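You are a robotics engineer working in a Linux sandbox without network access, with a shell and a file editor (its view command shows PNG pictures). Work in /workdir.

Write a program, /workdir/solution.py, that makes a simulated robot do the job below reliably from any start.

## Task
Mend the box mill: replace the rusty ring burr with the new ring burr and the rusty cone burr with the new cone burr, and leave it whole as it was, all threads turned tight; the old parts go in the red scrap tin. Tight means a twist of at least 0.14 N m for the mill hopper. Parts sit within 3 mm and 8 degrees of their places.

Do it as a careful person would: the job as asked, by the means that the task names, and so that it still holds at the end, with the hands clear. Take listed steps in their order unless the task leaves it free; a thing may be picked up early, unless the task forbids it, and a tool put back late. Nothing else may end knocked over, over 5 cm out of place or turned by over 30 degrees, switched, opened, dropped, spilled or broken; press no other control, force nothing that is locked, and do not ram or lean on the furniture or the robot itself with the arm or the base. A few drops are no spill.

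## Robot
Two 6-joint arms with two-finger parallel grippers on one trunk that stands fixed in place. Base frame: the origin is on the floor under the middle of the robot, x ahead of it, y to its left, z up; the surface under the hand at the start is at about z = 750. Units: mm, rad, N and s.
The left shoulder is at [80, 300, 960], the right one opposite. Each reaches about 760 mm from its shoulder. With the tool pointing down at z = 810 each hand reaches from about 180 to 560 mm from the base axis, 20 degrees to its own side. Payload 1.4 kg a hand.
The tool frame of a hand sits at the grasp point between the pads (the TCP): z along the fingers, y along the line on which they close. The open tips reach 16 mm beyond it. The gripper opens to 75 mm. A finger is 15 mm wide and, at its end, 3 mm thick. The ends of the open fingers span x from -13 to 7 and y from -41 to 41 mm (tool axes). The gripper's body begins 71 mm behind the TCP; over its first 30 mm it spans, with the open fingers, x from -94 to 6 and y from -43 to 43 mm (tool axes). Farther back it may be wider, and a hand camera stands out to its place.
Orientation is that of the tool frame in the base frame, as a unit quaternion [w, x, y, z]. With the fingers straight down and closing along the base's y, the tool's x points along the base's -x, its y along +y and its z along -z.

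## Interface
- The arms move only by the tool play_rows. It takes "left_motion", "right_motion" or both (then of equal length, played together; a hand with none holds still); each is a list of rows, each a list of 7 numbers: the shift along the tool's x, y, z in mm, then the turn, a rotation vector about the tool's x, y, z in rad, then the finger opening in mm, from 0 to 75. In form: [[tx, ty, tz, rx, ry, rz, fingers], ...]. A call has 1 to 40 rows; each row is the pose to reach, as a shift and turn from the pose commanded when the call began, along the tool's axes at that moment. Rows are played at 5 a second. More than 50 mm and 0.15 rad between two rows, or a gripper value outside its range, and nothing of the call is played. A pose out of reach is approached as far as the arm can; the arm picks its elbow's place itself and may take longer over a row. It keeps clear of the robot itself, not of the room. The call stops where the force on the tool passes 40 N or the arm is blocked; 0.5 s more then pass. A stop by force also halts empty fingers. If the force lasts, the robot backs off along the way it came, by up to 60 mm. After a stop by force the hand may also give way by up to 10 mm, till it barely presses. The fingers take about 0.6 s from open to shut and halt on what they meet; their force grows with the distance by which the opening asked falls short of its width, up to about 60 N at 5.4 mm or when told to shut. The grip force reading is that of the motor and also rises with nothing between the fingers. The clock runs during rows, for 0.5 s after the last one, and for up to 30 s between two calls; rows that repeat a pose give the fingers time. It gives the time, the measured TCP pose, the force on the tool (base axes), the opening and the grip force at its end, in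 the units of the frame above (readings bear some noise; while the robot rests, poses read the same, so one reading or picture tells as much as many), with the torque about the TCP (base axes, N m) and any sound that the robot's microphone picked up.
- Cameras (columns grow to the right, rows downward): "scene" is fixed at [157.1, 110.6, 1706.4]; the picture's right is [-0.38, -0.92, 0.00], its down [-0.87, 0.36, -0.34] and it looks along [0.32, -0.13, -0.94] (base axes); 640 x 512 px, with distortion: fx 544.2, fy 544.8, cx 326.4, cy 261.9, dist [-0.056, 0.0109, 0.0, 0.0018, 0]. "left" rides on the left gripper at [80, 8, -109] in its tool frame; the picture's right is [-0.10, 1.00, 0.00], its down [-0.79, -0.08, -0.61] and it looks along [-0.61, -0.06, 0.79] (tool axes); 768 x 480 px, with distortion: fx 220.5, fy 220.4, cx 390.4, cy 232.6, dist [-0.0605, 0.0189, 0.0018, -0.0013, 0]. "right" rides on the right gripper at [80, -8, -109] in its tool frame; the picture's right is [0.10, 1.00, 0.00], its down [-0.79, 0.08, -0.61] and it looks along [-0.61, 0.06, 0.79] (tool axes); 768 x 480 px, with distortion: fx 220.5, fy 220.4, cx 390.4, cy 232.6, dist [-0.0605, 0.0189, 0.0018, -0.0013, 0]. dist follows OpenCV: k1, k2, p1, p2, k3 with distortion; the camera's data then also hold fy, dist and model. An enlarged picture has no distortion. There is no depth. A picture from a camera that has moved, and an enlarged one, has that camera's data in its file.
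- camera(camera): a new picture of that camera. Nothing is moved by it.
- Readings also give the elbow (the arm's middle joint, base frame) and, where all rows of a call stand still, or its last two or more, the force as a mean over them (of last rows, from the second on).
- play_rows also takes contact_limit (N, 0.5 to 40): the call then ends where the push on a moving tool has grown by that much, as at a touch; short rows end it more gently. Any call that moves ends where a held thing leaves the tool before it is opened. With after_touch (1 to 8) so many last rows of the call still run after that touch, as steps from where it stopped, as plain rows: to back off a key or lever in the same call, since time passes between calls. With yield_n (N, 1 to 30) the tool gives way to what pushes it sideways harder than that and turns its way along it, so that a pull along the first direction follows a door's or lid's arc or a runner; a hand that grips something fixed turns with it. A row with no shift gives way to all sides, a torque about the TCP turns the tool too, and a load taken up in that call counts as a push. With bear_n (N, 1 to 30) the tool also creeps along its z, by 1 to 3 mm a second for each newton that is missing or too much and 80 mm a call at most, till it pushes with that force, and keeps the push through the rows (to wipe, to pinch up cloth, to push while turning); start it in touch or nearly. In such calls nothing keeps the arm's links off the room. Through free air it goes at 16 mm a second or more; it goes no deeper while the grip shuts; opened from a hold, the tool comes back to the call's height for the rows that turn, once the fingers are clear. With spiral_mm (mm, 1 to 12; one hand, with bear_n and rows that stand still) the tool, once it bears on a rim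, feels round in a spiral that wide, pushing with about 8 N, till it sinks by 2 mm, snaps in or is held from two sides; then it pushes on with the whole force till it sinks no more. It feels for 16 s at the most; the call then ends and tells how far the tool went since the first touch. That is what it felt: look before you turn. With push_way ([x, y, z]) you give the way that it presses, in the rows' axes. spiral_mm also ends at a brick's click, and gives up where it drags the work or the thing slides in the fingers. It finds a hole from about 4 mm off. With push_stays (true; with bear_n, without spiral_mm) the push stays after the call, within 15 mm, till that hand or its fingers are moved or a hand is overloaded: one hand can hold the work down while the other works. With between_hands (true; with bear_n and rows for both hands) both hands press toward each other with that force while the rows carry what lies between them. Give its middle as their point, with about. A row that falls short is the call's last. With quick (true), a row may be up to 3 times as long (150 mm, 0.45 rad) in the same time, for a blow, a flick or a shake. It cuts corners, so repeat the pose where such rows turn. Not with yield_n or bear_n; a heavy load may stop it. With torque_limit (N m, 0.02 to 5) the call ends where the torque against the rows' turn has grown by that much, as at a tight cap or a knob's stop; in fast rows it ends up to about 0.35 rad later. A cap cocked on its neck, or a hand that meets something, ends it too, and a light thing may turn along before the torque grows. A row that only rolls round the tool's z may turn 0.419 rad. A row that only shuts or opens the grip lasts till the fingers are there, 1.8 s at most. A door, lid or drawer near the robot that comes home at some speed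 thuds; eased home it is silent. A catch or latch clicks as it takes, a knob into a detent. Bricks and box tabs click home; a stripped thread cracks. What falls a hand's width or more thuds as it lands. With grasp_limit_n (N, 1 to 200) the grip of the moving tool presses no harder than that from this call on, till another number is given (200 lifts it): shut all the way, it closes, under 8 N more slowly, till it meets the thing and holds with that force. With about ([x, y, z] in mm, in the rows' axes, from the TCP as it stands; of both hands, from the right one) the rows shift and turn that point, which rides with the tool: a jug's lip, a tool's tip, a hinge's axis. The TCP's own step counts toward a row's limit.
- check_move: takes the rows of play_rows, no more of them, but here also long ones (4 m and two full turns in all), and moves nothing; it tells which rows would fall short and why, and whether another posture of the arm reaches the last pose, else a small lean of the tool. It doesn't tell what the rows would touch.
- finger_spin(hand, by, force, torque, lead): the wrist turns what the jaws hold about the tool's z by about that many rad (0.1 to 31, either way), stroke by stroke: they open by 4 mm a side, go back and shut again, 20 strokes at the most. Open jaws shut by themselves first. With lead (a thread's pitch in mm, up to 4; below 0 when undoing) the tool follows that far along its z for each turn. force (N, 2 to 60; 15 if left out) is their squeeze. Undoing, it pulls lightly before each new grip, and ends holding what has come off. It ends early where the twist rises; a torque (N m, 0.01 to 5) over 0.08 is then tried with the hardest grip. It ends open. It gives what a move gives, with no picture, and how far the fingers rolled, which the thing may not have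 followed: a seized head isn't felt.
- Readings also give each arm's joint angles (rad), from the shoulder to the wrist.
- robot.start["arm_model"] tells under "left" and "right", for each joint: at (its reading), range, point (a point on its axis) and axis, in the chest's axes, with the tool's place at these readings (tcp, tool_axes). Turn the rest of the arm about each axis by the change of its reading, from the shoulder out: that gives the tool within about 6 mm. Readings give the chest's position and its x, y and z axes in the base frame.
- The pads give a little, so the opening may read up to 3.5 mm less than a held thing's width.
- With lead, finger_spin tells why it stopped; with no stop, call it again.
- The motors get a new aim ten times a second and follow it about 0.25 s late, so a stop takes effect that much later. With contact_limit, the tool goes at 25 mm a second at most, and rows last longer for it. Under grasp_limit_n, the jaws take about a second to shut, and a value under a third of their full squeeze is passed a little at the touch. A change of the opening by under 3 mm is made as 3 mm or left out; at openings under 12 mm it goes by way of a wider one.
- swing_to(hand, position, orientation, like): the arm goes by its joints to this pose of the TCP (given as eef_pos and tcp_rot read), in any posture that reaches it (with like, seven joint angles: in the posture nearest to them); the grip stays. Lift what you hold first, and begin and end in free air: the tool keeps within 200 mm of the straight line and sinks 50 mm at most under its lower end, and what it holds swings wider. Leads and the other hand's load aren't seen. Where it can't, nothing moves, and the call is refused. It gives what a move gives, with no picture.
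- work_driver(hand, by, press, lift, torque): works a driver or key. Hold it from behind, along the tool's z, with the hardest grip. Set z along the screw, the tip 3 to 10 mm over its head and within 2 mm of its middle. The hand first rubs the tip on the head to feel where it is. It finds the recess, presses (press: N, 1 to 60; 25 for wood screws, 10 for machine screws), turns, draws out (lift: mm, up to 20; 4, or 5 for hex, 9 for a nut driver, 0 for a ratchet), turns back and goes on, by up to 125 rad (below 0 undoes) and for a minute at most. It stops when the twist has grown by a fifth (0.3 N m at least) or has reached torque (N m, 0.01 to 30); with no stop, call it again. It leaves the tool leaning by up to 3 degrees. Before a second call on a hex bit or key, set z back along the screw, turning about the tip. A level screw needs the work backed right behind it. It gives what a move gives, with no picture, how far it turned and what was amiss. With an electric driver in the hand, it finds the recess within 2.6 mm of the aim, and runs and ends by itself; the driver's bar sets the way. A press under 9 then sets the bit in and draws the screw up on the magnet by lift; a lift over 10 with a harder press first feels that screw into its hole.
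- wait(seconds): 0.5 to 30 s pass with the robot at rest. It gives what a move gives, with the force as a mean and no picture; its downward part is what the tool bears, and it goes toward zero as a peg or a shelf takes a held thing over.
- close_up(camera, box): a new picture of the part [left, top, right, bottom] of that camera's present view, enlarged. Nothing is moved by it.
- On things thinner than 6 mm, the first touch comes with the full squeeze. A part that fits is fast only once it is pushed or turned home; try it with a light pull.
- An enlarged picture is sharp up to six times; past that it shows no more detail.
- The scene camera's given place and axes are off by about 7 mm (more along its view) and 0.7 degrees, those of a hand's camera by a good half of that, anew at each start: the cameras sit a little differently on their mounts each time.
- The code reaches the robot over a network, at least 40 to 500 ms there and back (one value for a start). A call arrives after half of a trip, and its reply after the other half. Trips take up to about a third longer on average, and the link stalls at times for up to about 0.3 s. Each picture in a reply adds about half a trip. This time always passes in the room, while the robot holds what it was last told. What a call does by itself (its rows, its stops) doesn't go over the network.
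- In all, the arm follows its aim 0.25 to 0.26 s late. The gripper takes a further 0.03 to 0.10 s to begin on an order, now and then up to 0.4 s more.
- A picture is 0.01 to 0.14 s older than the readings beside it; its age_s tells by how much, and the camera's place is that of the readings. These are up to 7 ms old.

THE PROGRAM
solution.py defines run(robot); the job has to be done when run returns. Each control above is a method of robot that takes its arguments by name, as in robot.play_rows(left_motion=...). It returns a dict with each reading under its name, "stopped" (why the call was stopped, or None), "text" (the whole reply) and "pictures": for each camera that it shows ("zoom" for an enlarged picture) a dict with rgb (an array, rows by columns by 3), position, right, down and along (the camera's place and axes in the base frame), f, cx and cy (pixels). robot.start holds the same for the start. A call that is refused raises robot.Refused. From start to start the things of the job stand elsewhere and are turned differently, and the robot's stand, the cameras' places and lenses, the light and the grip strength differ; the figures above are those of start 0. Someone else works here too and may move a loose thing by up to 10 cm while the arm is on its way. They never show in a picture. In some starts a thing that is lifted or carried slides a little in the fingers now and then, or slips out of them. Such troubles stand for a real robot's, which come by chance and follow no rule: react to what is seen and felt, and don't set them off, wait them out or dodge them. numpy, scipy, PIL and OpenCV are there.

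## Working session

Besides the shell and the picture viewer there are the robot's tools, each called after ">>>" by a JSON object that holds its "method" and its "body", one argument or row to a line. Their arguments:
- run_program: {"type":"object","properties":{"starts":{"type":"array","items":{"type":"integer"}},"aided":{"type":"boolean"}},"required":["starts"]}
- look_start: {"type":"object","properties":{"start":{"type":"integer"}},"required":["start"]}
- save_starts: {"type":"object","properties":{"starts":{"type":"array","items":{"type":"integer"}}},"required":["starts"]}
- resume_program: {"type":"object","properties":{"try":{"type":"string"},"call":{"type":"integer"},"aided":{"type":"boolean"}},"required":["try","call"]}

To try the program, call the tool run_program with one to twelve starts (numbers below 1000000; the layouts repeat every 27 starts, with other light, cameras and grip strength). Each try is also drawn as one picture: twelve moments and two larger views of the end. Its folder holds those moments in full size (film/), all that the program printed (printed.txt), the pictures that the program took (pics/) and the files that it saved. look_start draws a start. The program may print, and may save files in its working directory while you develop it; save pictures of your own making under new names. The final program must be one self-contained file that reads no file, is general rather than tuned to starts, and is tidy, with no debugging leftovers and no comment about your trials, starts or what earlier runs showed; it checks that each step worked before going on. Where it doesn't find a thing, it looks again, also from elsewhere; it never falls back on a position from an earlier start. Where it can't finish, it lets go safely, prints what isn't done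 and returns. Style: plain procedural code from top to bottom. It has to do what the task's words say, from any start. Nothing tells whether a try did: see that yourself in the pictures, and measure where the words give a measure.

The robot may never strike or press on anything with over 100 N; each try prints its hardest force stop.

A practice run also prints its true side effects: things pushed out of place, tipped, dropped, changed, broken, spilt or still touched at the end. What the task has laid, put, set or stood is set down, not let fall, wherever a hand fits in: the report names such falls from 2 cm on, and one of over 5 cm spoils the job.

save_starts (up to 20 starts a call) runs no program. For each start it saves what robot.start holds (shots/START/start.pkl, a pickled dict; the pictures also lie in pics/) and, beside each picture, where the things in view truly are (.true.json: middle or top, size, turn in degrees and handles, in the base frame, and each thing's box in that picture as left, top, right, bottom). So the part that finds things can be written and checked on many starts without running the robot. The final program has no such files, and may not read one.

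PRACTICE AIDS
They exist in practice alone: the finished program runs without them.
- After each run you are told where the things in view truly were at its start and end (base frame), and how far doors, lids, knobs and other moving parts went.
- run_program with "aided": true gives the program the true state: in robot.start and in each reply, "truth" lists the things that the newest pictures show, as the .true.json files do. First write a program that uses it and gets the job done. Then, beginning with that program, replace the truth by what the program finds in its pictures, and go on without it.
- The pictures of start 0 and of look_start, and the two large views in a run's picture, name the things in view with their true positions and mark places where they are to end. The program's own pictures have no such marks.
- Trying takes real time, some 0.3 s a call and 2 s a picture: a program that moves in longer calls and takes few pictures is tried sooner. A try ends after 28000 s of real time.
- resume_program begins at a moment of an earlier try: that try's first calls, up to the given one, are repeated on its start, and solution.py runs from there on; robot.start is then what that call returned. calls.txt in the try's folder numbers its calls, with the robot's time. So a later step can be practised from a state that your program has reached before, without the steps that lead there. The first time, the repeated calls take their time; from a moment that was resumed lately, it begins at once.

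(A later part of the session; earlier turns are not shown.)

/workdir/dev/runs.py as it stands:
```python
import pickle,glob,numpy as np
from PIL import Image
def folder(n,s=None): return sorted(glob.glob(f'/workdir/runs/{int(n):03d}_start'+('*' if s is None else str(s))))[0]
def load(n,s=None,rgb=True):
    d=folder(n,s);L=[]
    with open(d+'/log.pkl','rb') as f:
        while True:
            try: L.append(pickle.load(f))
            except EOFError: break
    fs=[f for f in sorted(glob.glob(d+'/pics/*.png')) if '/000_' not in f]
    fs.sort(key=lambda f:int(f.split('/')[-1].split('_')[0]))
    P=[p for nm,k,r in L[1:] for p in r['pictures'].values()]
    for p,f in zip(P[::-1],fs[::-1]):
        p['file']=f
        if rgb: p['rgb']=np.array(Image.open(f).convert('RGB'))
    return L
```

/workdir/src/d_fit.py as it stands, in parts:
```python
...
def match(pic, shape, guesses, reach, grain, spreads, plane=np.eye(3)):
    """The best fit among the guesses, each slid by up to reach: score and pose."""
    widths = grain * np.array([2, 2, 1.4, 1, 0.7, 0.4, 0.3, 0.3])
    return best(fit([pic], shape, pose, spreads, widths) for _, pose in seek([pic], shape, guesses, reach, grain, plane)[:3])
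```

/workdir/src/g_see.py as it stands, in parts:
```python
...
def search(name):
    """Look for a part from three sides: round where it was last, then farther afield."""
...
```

```bash
cd /workdir; cat > dev/show.py <<'E'
import sys,re,glob
for f in sorted(glob.glob(f'/workdir/runs/{int(sys.argv[1]):03d}_start{sys.argv[2]}/out.txt')):
    print('#####',f.split('/')[-2])
    mode=sys.argv[3] if len(sys.argv)>3 else 'b'
    for l in open(f):
        l=l.rstrip()
        l=re.sub(r'stopped in row (\d+).*?measured one',r'STOP\1',l);l=re.sub(r'\.0(?=[,\] ])','',l);l=re.sub(r' +',' ',l)
        m=re.match(r'\[\d+\] (measure|held|rough|study) ([a-z ]+) ([\d.]+) moved \[(.*?)\]',l)
        if mode=='b':
            if any(w in l for w in('travel',' spot ','offsets','mount ','shut ','turned -3','turned hopper','STOP')) and 'turned -0' not in l: continue
            if m:
                mv=[abs(float(x)) for x in m[4].split()]
                low={'mill':.68,'tin':.8,'board':.7,'crank':.7,'hopper':.6}.get(m[2],.55)
                if float(m[3])>=low and (max(mv[:3])<8 or m[1]!='measure') and (m[1]!='held' or max(mv)<3): continue
                l=l.split(' at ')[0]
            if 'PLAN' in l: l=re.sub(r' q \[.*?\]','',l)
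            if re.search(r'\] (down|left) ',l) and 'in mill' not in l and ' t0' in l+' ' or ' down ' in l and ' t1 ' in l: continue
            l=re.sub(r' \| mill \[.*?\]',' | mill',l) if 'sunk' not in l and 'over' not in l else l
        print(l[:200])
E
python3 dev/show.py 24 6; python3 dev/show.py 24 2
```

```text
##### 024_start6
[0] ===== find the things 0.0
[5] rough board 0.42 moved [-2.5 8.5 4.7 0.6 1.8 -0.1]
[9] rough board 0.67 moved [-2.7 -0.6 2.6 -1.1 -0.4 -0.8]
[23] rough board 0.53 moved [-31. 11.3 3.2 0.1 -3.4 -1.8]
Trouble: the views of the board do not agree
[37] ===== find the crank 72.2
[40] ===== set the new ring burr ready 76.1
[49] candidates new ring [ 1.43 432.43 -157.48 776.83 1.02] [ 0.86 440.02 -152.21 770.82 39.4 ] [ 0.8 429.93 -155.88 776.3 176.2 ] [ 0.75 436.47 -157.2 764.75 7.35]
[51] PLAN new ring right -> table 1.2 slant 10 | from [ 430. -160. 795.] tilt 10 | to [299. 38. 777.] tilt 10 lean 0
[61] PLAN new ring right -> table 0.87 slant 10 | from [ 430. -157. 835.] tilt 11 | to [300. 40. 777.] tilt 10 lean 0
[68] ===== set the new cone burr ready 131.7
[76] candidates new cone [ 1.08 550.78 -107.22 759.67 97.58] [ 0.88 448.34 -29.75 759.5 112.86] [ 0.8 509.81 -97.97 760.55 96.31] [ 0.73 451.53 -37.07 761.71 118.66]
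[78] PLAN new cone right -> side 4.32 slant 110 | from [ 557. -108. 776.] tilt 15 | to [323. -63. 777.] tilt 24 lean 86
[88] held new cone 0.5 moved [-1.2 0.6 -0.5 -0. -0.1 -0.2]
[88] PLAN new cone right -> side 3.05 slant 110 | from [ 557. -108. 810.] tilt 14 | to [324. -64. 777.] tilt 24 lean 86
[90] held new cone 0.52 moved [-0.3 0.3 0.3 0.1 0.1 0. ]
[92] down new cone middle [320.3 -58.5 766.4] lean 86 | true [340, -63, 762] y22 t84 F [-0.1, -0.6, 3.5] w 13.3
[95] left new cone middle [322.4 -62.4 763.9] lean 98 | true [341, -65, 759] y56 t97 F [0.1, -0.2, -1.9] w 36.3
[95] PLAN new cone right -> table 3.26 slant 70 | from [333. -75. 775.] tilt 28 | to [393. 176. 788.] tilt 52 lean 18
[102] PLAN new cone right -> table 2.09 slant 68 | from [333. -77. 811.] tilt 28 | to [353. 175. 789.] tilt 50 lean 18
[107] down new cone middle [363.1 184.9 776.3] lean 17 | true [379, 182, 769] y54 t20 F [-2.1, -1.4, 1.5] w 13.3
Trouble: something is in the way of the new cone
[110] PLAN new cone right -> table 1.97 slant 67 | from [357. 181. 834.] tilt 50 | to [394. 178. 789.] tilt 49 lean 18
[114] down new cone middle [402.7 184.4 776.3] lean 17 | true [418, 182, 769] y44 t20 F [-0.8, -1.3, 2.2] w 13.3
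[117] measure new cone 0.43 moved [ 6.5 4.7 5.1 0.2 -2.7 -0. ]
[117] ===== take the crank off 218.0
[117] PLAN crank left -> table 2.59 slant 5 | from [450. 349. 914.] tilt 5 | to [324. 166. 771.] tilt 5 lean 0
 [125] play_rows> heard: pop
[127] PLAN crank left -> table 2.3 slant 5 | from [450. 351. 936.] tilt 5 | to [325. 166. 770.] tilt 5 lean 0
[134] ===== unscrew the hopper 248.6
[134] stroke 100 10
[170] pulled 6.2 hopper in mill [ 0.7 0.7 89. ] lean 0 | mill y-76 | true [455, 351, 870] y-38 t1 F [0.6, 0.4, -1.2] w 55.8
[173] ===== take the hopper off 325.2
[173] PLAN hopper left -> table 2.02 slant 15 | from [449. 350. 877.] tilt 15 | to [379. 457. 789.] tilt 15 lean 0
[181] PLAN hopper left -> table 1.47 slant 14 | from [448. 348. 955.] tilt 15 | to [380. 458. 789.] tilt 14 lean 0
[188] ===== put the rusty cone burr in the tin 349.8
[188] PLAN rusty cone left -> tin 2.07 slant 10 | from [449. 348. 877.] tilt 10 | to [462. 37. 795.] tilt 10 lean 0
[195] PLAN rusty cone left -> tin 0.63 slant 10 | from [448. 349. 957.] tilt 10 | to [462. 37. 795.] tilt 10 lean 0
[205] ===== put the rusty ring burr in the tin 376.7
[205] PLAN rusty ring left -> tin 2.37 slant 15 | from [448. 349. 862.] tilt 15 | to [487. 3. 783.] tilt 15 lean 0
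[215] PLAN rusty ring left -> tin 1.43 slant 14 | from [448. 349. 943.] tilt 15 | to [487. 2. 783.] tilt 14 lean 0
[223] down rusty ring middle [489.3 -0.8 767.7] lean 1 | true [496, 3, 765] y-130 t2 F [2.9, -2.4, 0] w 39.4
[226] ===== fit the new ring burr 409.1
[226] PLAN new ring left -> mill 1.18 slant 10 | from [299. 42. 783.] tilt 9 | to [449. 349. 862.] tilt 10 lean 0
[237] PLAN new ring left -> mill 0.93 slant 10 | from [307. 37. 819.] tilt 12 | to [449. 349. 862.] tilt 10 lean 0
[247] over new ring in mill [-0.5 0.2 97.5] lean 0.2 | mill [456, 351, 826] y-76 | true [456, 351, 857] y-33 t0 F [1.9, -0.4, -1.7] w 40.6
[248] sunk new ring in mill [-0.1 0.5 85.8] lean 0.2 | mill [456, 351, 826] y-76 | true [456, 351, 846] y-33 t0 F [2, -0.6, 0.5] w 40.6
[252] left new ring in mill [-0.3 0.2 85.5] lean 0.1 | mill y-76 | true [456, 351, 845] y-33 t0 F [-1.3, 0, -2.2] w 61.7
[252] ===== fit the new cone burr 439.3
[252] PLAN new cone left -> mill 1.94 slant 5 | from [404. 185. 795.] tilt 8 | to [450. 349. 875.] tilt 5 lean 0
[262] PLAN new cone left -> mill 2.32 slant 5 | from [401. 175. 829.] tilt 6 | to [450. 348. 875.] tilt 5 lean 0
[271] over new cone in mill [ -1.2 -0.1 157.2] lean 0.2 | mill [456, 351, 826] y-76 | true [456, 351, 924] y76 t0 F [1.5, -0.5, -1.2] w 14.3
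[272] sunk new cone in mill [ -1.2 -0. 142.8] lean 0.1 | mill [456, 351, 826] y-76 | true [456, 350, 910] y76 t0 F [-2.6, 0.1, -1.2] w 14.3
[273] sunk new cone in mill [-0.8 0.4 85.5] lean 0.4 | mill [456, 351, 826] y-76 | true [457, 351, 853] y76 t0 F [0.1, 0.9, 0.3] w 14.3
[277] left new cone in mill [-1.2 -0.8 86.8] lean 0.8 | mill y-76 | true [457, 351, 852] y76 t0 F [-1.9, -0.1, -1.8] w 36.3
[277] ===== screw the hopper on tight 469.0
[277] PLAN hopper left -> mill 0.9 slant 10 | from [380. 460. 790.] tilt 11 | to [449. 349. 878.] tilt 10 lean 0
[287] PLAN hopper left -> mill 0.6 slant 10 | from [381. 459. 828.] tilt 11 | to [449. 349. 878.] tilt 10 lean 0
[297] over hopper in mill [ -2.1 0.7 114.3] lean 0.4 | mill [456, 351, 826] y-76 | true [455, 349, 890] y-29 t1 F [-0.3, -0.8, -1.1] w 57.4
[298] sunk hopper in mill [ 1.2 -0.1 105.9] lean 0.4 | mill [456, 351, 826] y-76 | true [457, 350, 882] y-29 t0 F [-7.5, 0, -0.1] w 57.4
[306] over hopper in mill [ 0.1 0. 118.2] lean 0.3 | mill [456, 351, 826] y-76 | true [456, 351, 894] y-29 t0 F [-0.6, -0.3, -0.9] w 57.4
[307] sunk hopper in mill [ -0.2 -0.2 102.2] lean 0.1 | mill [456, 351, 826] y-76 | true [456, 350, 878] y-28 t0 F [1.3, -0.1, -0.7] w 57.4
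[308] sunk hopper in mill [-0.2 -0.1 87.8] lean 0.2 | mill [456, 351, 826] y-76 | true [456, 351, 864] y-28 t0 F [0.9, 0.1, 0] w 57.4
[312] left hopper in mill [ 0. -0.2 88.9] lean 0.5 | mill y-76 | true [456, 351, 864] y-28 t0 F [-0.2, 1.2, -1.1] w 75.0
[312] stroke 100 10
[345] turned -1.29 None hopper in mill [ 0.3 -0.8 85.3] lean 0 | mill y-76 | true [456, 351, 860] y18 t0 F [2.1, 0.8, 0.9] w 55.5
[346] turned -0.49 None hopper in mill [ 0.3 -0.8 85.1] lean 0 | mill y-76 | true [456, 351, 860] y-10 t0 F [0.6, 0.6, 0.6] w 55.5
[348] turned -0.33 STOP12 hopper in mill [-0.3 0.1 85. ] lean 0 | mill y-77 | true [456, 351, 860] y-29 t0 F [0.9, 1.4, 0.2] w 55.5
[350] turned -0.02 STOP3 hopper in mill [-0.3 0.5 85. ] lean 0 | mill y-77 | true [456, 351, 860] y-30 t0 F [0, 0, 0.9] w 55.5
[355] left 1.13
[355] ===== push the crank on 586.6
[355] PLAN crank left -> mill 1.57 slant 5 | from [326. 165. 772.] tilt 5 | to [450. 350. 913.] tilt 5 lean 0
[362] PLAN crank left -> mill 0.9 slant 5 | from [326. 166. 811.] tilt 6 | to [450. 349. 911.] tilt 5 lean 0
[365] held crank 0.93 moved [-0.5 0.8 0.2 3.2 2.2 -0. ]
[370] over crank in mill [ -0. 1.2 158.1] lean 0.4 | mill [456, 351, 826] y-77 | true [464, 317, 925] y-77 t0 F [-3.9, -1.5, -1.3] w 18.3
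[371] sunk crank in mill [ 0.1 -0. 142.9] lean 0 | mill [456, 351, 826] y-77 | true [464, 318, 909] y-77 t0 F [-0.2, 0.1, 1] w 18.3
 [372] play_rows> heard: snap
[378] left crank in mill [ 0.5 1. 141. ] lean 0.1 | mill y-77 | true [464, 317, 906] y-77 t0 F [-0.7, -1.1, -0.8] w 40.3
The mill is mended and the old burrs are in the tin.
##### 024_start2
[0] ===== find the things 0.0
[5] rough board 0.42 moved [ 4. 8.5 -6.2 2.5 -2. 2.1]
[9] rough board 0.64 moved [-5. -1.7 4.5 -1.2 1. -0.3]
[10] rough board 0.49 moved [ 8.4 3.4 -7. -1. -0.4 -0.9]
[36] ===== find the crank 77.7
[39] ===== set the new ring burr ready 81.4
[48] candidates new ring [ 1.29 473.89 -144.74 770.13 33.12] [ 0.69 472.04 -145.39 772.3 172.74] [ 0.66 472.38 -146.13 760.93 169.3 ] [ 0.65 547.25 71.77 768.61 82.93]
[50] measure new ring 0.54 moved [-2. -0.3 0. 1. 0.3 0.7]
[51] measure new ring 0.24 moved [ 0.4 2.1 -2.6 0.6 -3.6 -0.3]
[53] measure new ring 0.24 moved [ 8.1 5.5 -18.1 -174.2 -0.5 -36. ]
[53] PLAN new ring right -> table 1.85 slant 5 | from [ 463. -146. 785.] tilt 28 | to [379. 38. 781.] tilt 5 lean 10
[61] held new ring 0.54 moved [-1. -0.3 -0.2 0.3 -0.2 0.2]
[61] PLAN new ring right -> table 1.25 slant 5 | from [ 462. -145. 825.] tilt 30 | to [379. 39. 781.] tilt 5 lean 10
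[65] down new ring middle [379.8 40. 766.6] lean 10 | true [390, 35, 763] y-96 t9 F [-0.6, 0, 2.4] w 40.6
[68] ===== set the new cone burr ready 139.2
[76] candidates new cone [ 1.22 547.62 -66.02 782.23 0.96] [ 0.84 567.6 -42.75 758.56 95.34] [ 0.73 554.6 -52.3 765.97 2.34] [ 0.71 503.71 -34.1 759.73 97.61]
[78] PLAN new cone left -> table 1.44 slant 35 | from [542. -61. 807.] tilt 35 | to [395. 242. 788.] tilt 35 lean 0
[89] PLAN new cone left -> table 1.04 slant 35 | from [550. -68. 848.] tilt 36 | to [375. 437. 791.] tilt 35 lean 0
[97] ===== take the crank off 205.2
[97] PLAN crank left -> table 2.05 slant 15 | from [519. 373. 912.] tilt 15 | to [426. 251. 771.] tilt 15 lean 0
 [103] play_rows> heard: pop
[104] PLAN crank left -> table 1.23 slant 15 | from [519. 372. 935.] tilt 15 | to [426. 251. 772.] tilt 15 lean 0
[111] ===== unscrew the hopper 228.7
[111] stroke 80 10
[150] pulled 6.4 hopper in mill [ 0.6 0.3 89. ] lean 0 | mill y-118 | true [522, 372, 870] y-76 t0 F [-9.3, -0.8, -3.8] w 56.8
[153] ===== take the hopper off 319.0
[153] PLAN hopper left -> table 2.79 slant 20 | from [519. 373. 876.] tilt 20 | to [397. 381. 788.] tilt 20 lean 0
[161] PLAN hopper left -> table 2.18 slant 19 | from [517. 371. 950.] tilt 19 | to [395. 318. 787.] tilt 19 lean 0
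[168] ===== put the rusty cone burr in the tin 342.8
[168] PLAN rusty cone left -> tin 2.15 slant 15 | from [518. 373. 875.] tilt 15 | to [510. 132. 795.] tilt 15 lean 0
[176] PLAN rusty cone left -> tin 0.59 slant 15 | from [517. 374. 955.] tilt 15 | to [511. 131. 795.] tilt 15 lean 0
[184] ===== put the rusty ring burr in the tin 370.3
[184] PLAN rusty ring left -> tin 2.39 slant 20 | from [518. 374. 862.] tilt 20 | to [544. 106. 780.] tilt 20 lean 0
[191] PLAN rusty ring left -> tin 1.41 slant 20 | from [517. 374. 941.] tilt 19 | to [543. 107. 781.] tilt 20 lean 0
[200] ===== fit the new ring burr 399.1
[200] PLAN new ring left -> mill 1.22 slant 15 | from [378. 41. 782.] tilt 15 | to [518. 373. 861.] tilt 15 lean 0
[202] measure new ring 0.8 moved [ 6.5 -8.2 -3.9 -2.1 0.3 -0. ]
[209] PLAN new ring left -> mill 0.98 slant 15 | from [386. 35. 818.] tilt 16 | to [519. 373. 862.] tilt 15 lean 0
[220] over new ring in mill [ 0.1 -0.7 99.1] lean 0.3 | mill [522, 372, 826] y-118 | true [522, 372, 860] y-49 t1 F [-2.9, -0.8, -2.1] w 40.2
[221] sunk new ring in mill [ 0.9 -0.1 91.8] lean 0.3 | mill [522, 372, 826] y-118 | true [523, 371, 853] y-49 t0 F [3.6, 0.3, 5.9] w 40.2
[230] over new ring in mill [ 0.2 0.1 99.3] lean 0.3 | mill [522, 372, 826] y-118 | true [522, 372, 860] y-49 t1 F [-0.3, -0.7, -1.2] w 40.2
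[231] sunk new ring in mill [ 2.2 0.5 92.4] lean 0.7 | mill [522, 372, 826] y-118 | true [524, 373, 853] y-49 t0 F [2.1, 0.1, 1.4] w 40.2
[239] over new ring in mill [ 0.5 -0.3 100.3] lean 0 | mill [522, 372, 826] y-118 | true [522, 373, 862] y-49 t1 F [-3.5, -1.4, -1.3] w 40.2
[240] sunk new ring in mill [ 5. 0.4 91.6] lean 0.8 | mill [522, 372, 826] y-118 | true [526, 373, 853] y-49 t0 F [2.8, 0.3, 3.5] w 40.2
[248] over new ring in mill [-0.9 0.5 98.9] lean 0.2 | mill [522, 372, 826] y-118 | true [521, 373, 859] y-49 t0 F [1.2, -0.1, -1.1] w 40.2
[249] sunk new ring in mill [-0. 1. 91.9] lean 0.4 | mill [522, 372, 826] y-118 | true [521, 373, 853] y-49 t0 F [2.1, 0, 5.1] w 40.2
[257] over new ring in mill [ 0.6 0.5 97.3] lean 0 | mill [522, 372, 826] y-118 | true [522, 373, 857] y-49 t1 F [0.1, 0.7, -0.4] w 40.2
[258] sunk new ring in mill [ 3. -0.1 91.9] lean 0.4 | mill [522, 372, 826] y-118 | true [524, 373, 853] y-49 t0 F [0.9, 0.2, 5.3] w 40.2
[267] over new ring in mill [-1.9 0.6 99.5] lean 0.1 | mill [522, 372, 826] y-118 | true [520, 372, 860] y-49 t0 F [-2.4, -0.4, -1.6] w 40.2
[268] sunk new ring in mill [-0. 0.2 87.1] lean 0.4 | mill [522, 372, 826] y-118 | true [522, 372, 848] y-49 t0 F [-1.2, 0.2, -0.6] w 40.2
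[272] left new ring in mill [ 0.4 -0.6 85.1] lean 0.4 | mill y-118 | true [522, 372, 845] y-49 t0 F [-3.9, -0.3, -1.5] w 62.2
[272] ===== fit the new cone burr 481.6
[272] PLAN new cone left -> mill 2 slant 15 | from [381. 440. 790.] tilt 16 | to [518. 374. 874.] tilt 15 lean 0
[279] PLAN new cone left -> mill 1.56 slant 15 | from [379. 438. 829.] tilt 15 | to [517. 373. 875.] tilt 15 lean 0
[289] over new cone in mill [ 0.4 1.2 157.7] lean 0.1 | mill [522, 372, 826] y-118 | true [523, 373, 925] y-31 t1 F [-1.8, 0.1, -2.4] w 14.2
[290] sunk new cone in mill [ -0.2 1.5 140. ] lean 0.1 | mill [522, 372, 826] y-118 | true [522, 373, 907] y-32 t1 F [4.2, 0.7, 2.5] w 14.2
[291] sunk new cone in mill [-0.4 -0.6 87.4] lean 0.1 | mill [522, 372, 826] y-118 | true [522, 372, 855] y-32 t1 F [-2.3, -0.6, 0.5] w 14.2
[295] left new cone in mill [-0.6 -0.6 85.8] lean 0.2 | mill y-118 | true [522, 372, 852] y-32 t0 F [-3.2, -1, -2.8] w 36.3
[295] ===== screw the hopper on tight 512.9
[295] PLAN hopper left -> mill 1.08 slant 20 | from [398. 319. 788.] tilt 20 | to [518. 374. 877.] tilt 20 lean 0
[302] PLAN hopper left -> mill 0.62 slant 20 | from [397. 319. 825.] tilt 20 | to [517. 374. 876.] tilt 20 lean 0
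[311] over hopper in mill [ -0.4 0.4 117.1] lean 0.4 | mill [522, 372, 826] y-118 | true [522, 372, 893] y-97 t1 F [-7.6, -2.2, -3.1] w 56.3
[312] sunk hopper in mill [ 0.9 1.4 101.9] lean 0.5 | mill [522, 372, 826] y-118 | true [523, 372, 878] y-97 t0 F [-3.3, -0.7, -0.5] w 56.3
[313] sunk hopper in mill [ 0.5 -0.4 88.5] lean 0.4 | mill [522, 372, 826] y-119 | true [522, 372, 864] y-97 t0 F [0, 0.1, -0.6] w 56.2
[317] left hopper in mill [ 0.1 -0.1 88.2] lean 0.4 | mill y-119 | true [522, 372, 864] y-97 t0 F [-0.8, -0.1, -1.7] w 75.0
[317] stroke 90 10
[353] turned -2.34 None hopper in mill [-0.4 0. 85.3] lean 0 | mill y-119 | true [522, 373, 860] y-50 t0 F [-7.4, -1.9, -0.2] w 55.7
[354] turned -0.49 None hopper in mill [-0.4 0. 85.1] lean 0 | mill y-119 | true [522, 373, 860] y-78 t0 F [-12.3, -1.8, 1.3] w 55.7
[362] turned -0.35 STOP12 hopper in mill [-0.4 0.1 85. ] lean 0 | mill y-119 | true [522, 373, 860] y-97 t0 F [1.5, 0.3, 0.6] w 57.1
[364] turned -0.01 STOP3 hopper in mill [-0.2 0. 85. ] lean 0 | mill y-119 | true [522, 373, 860] y-97 t0 F [2.1, 0.4, 0.2] w 57.1
[369] left 1.23
[369] ===== push the crank on 643.2
[369] PLAN crank left -> mill 1.56 slant 15 | from [426. 251. 771.] tilt 15 | to [518. 374. 911.] tilt 15 lean 0
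[376] PLAN crank left -> mill 0.67 slant 15 | from [425. 249. 809.] tilt 14 | to [518. 374. 911.] tilt 15 lean 0
[385] over crank in mill [ 0.2 0.3 157.4] lean 0.4 | mill [522, 373, 826] y-119 | true [505, 344, 923] y-119 t1 F [-7.5, -0.2, -3.6] w 18.6
[386] sunk crank in mill [ 0.3 0.8 144.1] lean 0.3 | mill [522, 373, 826] y-119 | true [505, 344, 910] y-119 t0 F [-1.1, -0.6, -0.2] w 18.6
Trouble: the robot refused a move (34 is not a number from 1 to 30)
[391] PLAN crank left -> mill 0.67 slant 15 | from [520. 374. 952.] tilt 18 | to [519. 374. 912.] tilt 15 lean 0
[399] over crank in mill [ 0.2 0.2 157.5] lean 0.2 | mill [522, 373, 826] y-119 | true [505, 343, 922] y-119 t1 F [-1.1, 0.4, -0.4] w 18.6
[400] sunk crank in mill [ 2.1 0.3 152. ] lean 1 | mill [522, 373, 826] y-119 | true [507, 343, 917] y-119 t1 F [3.3, -0.6, 3] w 18.6
[408] over crank in mill [ -0.4 0.1 157.3] lean 0.1 | mill [522, 373, 826] y-119 | true [505, 344, 923] y-119 t0 F [-0.4, -0.4, -1.4] w 18.6
[409] sunk crank in mill [ -0. -1.2 146. ] lean 0.1 | mill [522, 373, 826] y-119 | true [505, 344, 912] y-119 t0 F [5.8, 1.2, 0.8] w 18.6
[417] over crank in mill [ 0.6 -0.2 156.7] lean 0.1 | mill [522, 373, 826] y-119 | true [505, 344, 921] y-119 t0 F [-3.8, -0.1, -2.4] w 18.6
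[418] sunk crank in mill [ 0.8 -0.1 144.2] lean 0.1 | mill [522, 373, 826] y-119 | true [505, 343, 909] y-119 t0 F [-0.4, -0.4, -0.3] w 18.6
Trouble: the robot refused a move (34 is not a number from 1 to 30)
[423] PLAN crank left -> mill 0.69 slant 15 | from [521. 373. 954.] tilt 18 | to [519. 374. 911.] tilt 15 lean 0
[432] over crank in mill [ 0.6 1.3 156.7] lean 0.2 | mill [522, 373, 826] y-119 | true [506, 344, 922] y-119 t1 F [-3.5, -0.6, -3] w 18.6
[433] sunk crank in mill [ 1.1 0.7 151.8] lean 0.9 | mill [522, 373, 826] y-119 | true [506, 344, 917] y-119 t1 F [1.5, 0.2, 3.1] w 18.6
[442] over crank in mill [ 0.5 -0. 159.5] lean 0.5 | mill [522, 373, 826] y-119 | true [506, 344, 925] y-120 t1 F [-5.8, 0, -3] w 18.6
[443] sunk crank in mill [ 2. -0.2 151.2] lean 0.7 | mill [522, 373, 826] y-119 | true [507, 344, 917] y-119 t1 F [2.1, 0.5, 4.7] w 18.6
[451] over crank in mill [ 0.4 -0.1 157.6] lean 0.1 | mill [522, 373, 826] y-119 | true [506, 343, 922] y-119 t0 F [8.5, 1.5, 1.7] w 18.6
[452] sunk crank in mill [ -0.3 0.4 142.9] lean 0.1 | mill [522, 373, 826] y-119 | true [505, 343, 908] y-120 t1 F [-0.3, 0.5, -1] w 18.6
Trouble: the robot refused a move (34 is not a number from 1 to 30)
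[457] PLAN crank left -> mill 0.71 slant 15 | from [520. 373. 952.] tilt 19 | to [519. 374. 911.] tilt 15 lean 0
[466] over crank in mill [ -1.3 0.4 156.8] lean 0.3 | mill [522, 373, 826] y-119 | true [504, 343, 921] y-119 t1 F [10.7, 1, 0.7] w 18.6
[467] sunk crank in mill [ 0. 2. 147.] lean 0.6 | mill [522, 373, 826] y-119 | true [505, 344, 912] y-119 t1 F [6, 0.5, 1.3] w 18.6
[475] over crank in mill [ -0.3 0.4 158.7] lean 0.1 | mill [522, 373, 826] y-119 | true [505, 343, 924] y-119 t0 F [-10.3, -1.7, -3.5] w 18.6
[476] sunk crank in mill [ 1.9 0.2 151.5] lean 0.9 | mill [522, 373, 826] y-119 | true [507, 344, 917] y-119 t1 F [4, 1.8, 5.6] w 18.6
[483] over crank in mill [ -0.1 0.4 157.5] lean 0.3 | mill [522, 373, 826] y-119 | true [506, 342, 923] y-119 t0 F [1.7, 0, 1] w 18.6
[484] sunk crank in mill [ 1.8 0.4 151.5] lean 1.2 | mill [522, 373, 826] y-119 | true [508, 343, 917] y-119 t2 F [-1.7, -0.6, 3.6] w 18.6
[493] over crank in mill [ -1.1 0.3 157. ] lean 0 | mill [522, 373, 826] y-119 | true [505, 343, 922] y-119 t1 F [2.1, 0.3, 0.8] w 18.6
[494] sunk crank in mill [ -0.8 0.8 142.1] lean 0.2 | mill [522, 373, 826] y-119 | true [505, 343, 908] y-119 t1 F [3.2, -0.5, 3.1] w 18.6
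Trouble: the robot refused a move (34 is not a number from 1 to 30)
[499] PLAN crank left -> mill 0.74 slant 16 | from [520. 375. 953.] tilt 20 | to [519. 374. 911.] tilt 16 lean 0
[508] over crank in mill [ -0.8 0.8 158.1] lean 0.3 | mill [522, 373, 826] y-119 | true [505, 343, 923] y-120 t1 F [-1.5, -0.3, -1.8] w 18.6
[509] sunk crank in mill [ 1.8 -1.4 151.4] lean 0.6 | mill [522, 373, 826] y-119 | true [507, 343, 917] y-119 t1 F [7.9, 2.1, 6.6] w 18.6
[517] over crank in mill [ -0.2 0.2 157.2] lean 0.3 | mill [522, 373, 826] y-119 | true [505, 343, 922] y-120 t1 F [11.1, 2.5, 1.8] w 18.6
[518] sunk crank in mill [ -0.3 1. 142.6] lean 0.3 | mill [522, 373, 826] y-119 | true [505, 343, 908] y-120 t1 F [-1.9, 0.5, -0.4] w 18.6
Trouble: the robot refused a move (34 is not a number from 1 to 30)
[523] PLAN crank left -> mill 0.77 slant 17 | from [521. 374. 955.] tilt 21 | to [519. 374. 910.] tilt 17 lean 0
[533] over crank in mill [ 0. 0. 157.2] lean 0.2 | mill [522, 373, 826] y-119 | true [505, 344, 923] y-120 t1 F [-7.8, -1.4, -4.3] w 18.6
[534] sunk crank in mill [ -0.4 -0.4 143.4] lean 0.2 | mill [522, 373, 826] y-119 | true [505, 344, 909] y-120 t1 F [6.9, 1, 1.7] w 18.6
 [535] play_rows> heard: snap
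[541] left crank in mill [ 0. 0. 141.4] lean 0.3 | mill y-119 | true [505, 343, 906] y-120 t0 F [-6.1, -0.9, -2.4] w 39.7
The mill is mended and the old burrs are in the tin.
```

```bash
cd /workdir; cat > /tmp/t5.py <<'E'
import sys; sys.path.insert(0,'/workdir/dev')
from runs import *
np.set_printoptions(precision=2,suppress=True,linewidth=200)
for s,rng in((2,[*range(385,389),*range(418,421),*range(534,539)]),(0,range(387,392)),(6,range(371,376))):
    L=load(24,s,False)
    for i in rng:
        nm,k,r=L[i];t={t['name']:t for t in r.get('truth',[]) if 'centre' in t}.get('mill crank',{})
        print(s,i,k.get('bear_n'),r['left_eef_pos'],'F',r['left_contact_force'],'T',r['left_torque'],np.array(r['left_joint angles'])[[1,3,4]]*57.3,t.get('centre'),t.get('tilt'),r.get('heard'),r['stopped'])
print(L[372][2]['text'][:600])
E
python3 /tmp/t5.py
```

```text
2 385 None [520.3, 372.5, 930.4] F [-7.5, -0.2, -3.6] T [0.01, -0.08, -0.05] [41.2  59.08 64.81] [505.0, 344.0, 923.0] 1 None None
2 386 None [520.4, 372.9, 917.1] F [-1.1, -0.6, -0.2] T [0.01, -0.01, 0.01] [41.2  62.   61.88] [505.0, 344.0, 910.0] 0 None None
2 387 27 [520.7, 373.2, 910.5] F [-7.8, -1.9, 17.8] T [0.07, 0.01, 0.06] [37.47 70.08 54.32] [506.0, 343.0, 907.0] 0 None None
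2 388 None [520.8, 372.0, 914.0] F [2.0, 0.5, 2.9] T [-0.05, -0.06, -0.03] [41.03 63.32 60.68] [505.0, 343.0, 907.0] 0 None None
2 418 27 [521.1, 373.1, 910.5] F [-0.7, -0.7, 21.7] T [0.05, 0.11, 0.06] [37.7  69.79 54.38] [506.0, 343.0, 907.0] 0 None None
2 419 None [521.0, 372.3, 913.6] F [-6.7, -0.9, 0.8] T [-0.04, 0.03, -0.01] [40.91 63.49 60.51] [506.0, 343.0, 907.0] 0 None None
2 420 None [524.4, 373.1, 934.9] F [11.9, 1.6, 2.3] T [-0.02, 0.02, -0.08] [40.11 60.11 63.03] [509.0, 344.0, 926.0] 1 None None
2 534 None [522.1, 374.1, 927.4] F [-6.1, -0.9, -2.4] T [0.02, -0.05, -0.03] [36.79 67.73 56.5 ] [505.0, 343.0, 906.0] 0 None NoneTraceback (most recent call last):
  File "/tmp/t5.py", line 8, in <module>
    print(s,i,k.get('bear_n'),r['left_eef_pos'],'F',r['left_contact_force'],'T',r['left_torque'],np.array(r['left_joint angles'])[[1,3,4]]*57.3,t.get('centre'),t.get('tilt'),r.get('heard'),r['stopped'])
                              ~^^^^^^^^^^^^^^^^
KeyError: 'left_eef_pos'
```

```bash
cd /workdir; cat > /tmp/t5.py <<'E'
import sys; sys.path.insert(0,'/workdir/dev')
from runs import *
np.set_printoptions(precision=1,suppress=True,linewidth=200)
for s in(2,0,6):
    L=load(24,s,False)
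    I=[i for i,(nm,k,r) in enumerate(L) if k.get('bear_n',0)>20]
    for i in sorted({j for i in I[:1]+I[-1:] for j in (i-1,i,i+1,i+2)}|set(I)):
        nm,k,r=L[i];t={t['name']:t for t in r.get('truth',[]) if 'centre' in t}.get('mill crank',{})
        print(s,i,k.get('bear_n'),r['left_eef_pos'],'F',r['left_contact_force'],'T',r['left_torque'],np.array(r['left_joint angles'])[[1,3,4]]*57.3,t.get('centre'),t.get('tilt'),r.get('heard'),r['stopped'],r['time_s'])
E
python3 /tmp/t5.py
```

```text
2 386 None [520.4, 372.9, 917.1] F [-1.1, -0.6, -0.2] T [0.01, -0.01, 0.01] [41.2 62.  61.9] [505.0, 344.0, 910.0] 0 None None 669.3
2 387 27 [520.7, 373.2, 910.5] F [-7.8, -1.9, 17.8] T [0.07, 0.01, 0.06] [37.5 70.1 54.3] [506.0, 343.0, 907.0] 0 None None 672.4
2 388 None [520.8, 372.0, 914.0] F [2.0, 0.5, 2.9] T [-0.05, -0.06, -0.03] [41.  63.3 60.7] [505.0, 343.0, 907.0] 0 None None 674.7
2 389 None [522.5, 374.1, 934.0] F [12.7, 1.5, 1.5] T [0.03, 0.06, -0.01] [39.7 61.  62.7] [508.0, 344.0, 925.0] 2 None None 675.9
2 418 27 [521.1, 373.1, 910.5] F [-0.7, -0.7, 21.7] T [0.05, 0.11, 0.06] [37.7 69.8 54.4] [506.0, 343.0, 907.0] 0 None None 708.8
2 451 27 [521.2, 372.5, 910.3] F [-4.0, -0.4, 19.6] T [0.04, 0.02, 0.01] [36.8 71.5 52.8] [506.0, 343.0, 907.0] 0 None None 746.8
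2 492 27 [521.1, 373.1, 910.0] F [-2.8, 0.3, 20.4] T [0.03, 0.19, 0.03] [35.4 74.  50.4] [506.0, 343.0, 907.0] 0 None None 793.1
2 515 27 [521.3, 373.5, 909.8] F [-5.0, -0.9, 19.8] T [0.09, 0.13, 0.01] [34.6 75.5 48.8] [506.0, 343.0, 907.0] 0 None None 820.8
2 529 None [520.2, 373.8, 915.0] F [6.9, 1.0, 1.7] T [0.03, 0.07, -0.01] [36.6 70.8 53.8] [505.0, 344.0, 909.0] 1 None None 836.4
2 530 27 [520.6, 373.4, 908.8] F [-3.3, -0.2, 20.2] T [0.18, 0.3, 0.04] [33.9 77.  47.4] [505.0, 343.0, 906.0] 0 snap None 839.8
2 531 1 [520.3, 373.9, 910.2] F [-8.8, -2.3, 8.1] T [0.09, -0.02, -0.04] [34.8 75.  49.5] [505.0, 343.0, 906.0] 0 None None 842.5
2 532 1 [520.4, 373.9, 910.6] F [-6.1, -1.4, 5.5] T [0.07, -0.03, -0.02] [35.5 73.6 50.9] [505.0, 343.0, 906.0] 0 None None 845.3
0 387 None [460.8, 218.3, 917.5] F [0.3, -0.1, -0.3] T [0.01, 0.05, -0.06] [33.2 76.7 71.5] [464.0, 187.0, 910.0] 1 None None 618.4
0 388 27 [460.2, 219.6, 909.8] F [-3.6, 3.1, 20.4] T [0.19, 0.04, 0.08] [30.5 83.1 64.9] [464.0, 187.0, 906.0] 0 snap None 621.4
0 389 1 [460.6, 219.3, 910.9] F [-3.9, 3.6, 7.5] T [-0.05, -0.16, 0.01] [31.9 80.6 67.5] [464.0, 187.0, 906.0] 0 None None 624.0
0 390 1 [460.5, 219.2, 911.2] F [-6.2, 2.8, 3.2] T [-0.12, -0.02, -0.02] [31.9 80.4 67.7] [464.0, 187.0, 906.0] 0 None None 626.6
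6 371 None [453.8, 353.2, 915.8] F [-0.2, 0.1, 1.0] T [0.02, 0.08, 0.02] [28.6 82.2 63.8] [464.0, 318.0, 909.0] 0 None None 607.2
6 372 27 [454.0, 354.0, 908.7] F [-2.5, -0.9, 21.7] T [-0.1, 0.17, -0.07] [26.4 87.1 58.4] [463.0, 317.0, 906.0] 0 snap None 610.3
6 373 1 [453.7, 353.9, 910.5] F [-5.6, -1.2, 7.8] T [0.03, -0.05, 0.05] [27.4 85.4 60.3] [463.0, 317.0, 906.0] 0 None None 612.9
6 374 1 [453.8, 353.8, 910.8] F [-5.9, -1.0, 5.2] T [0.06, -0.16, 0.06] [27.8 84.7 61.1] [464.0, 317.0, 906.0] 0 None None 615.6
```

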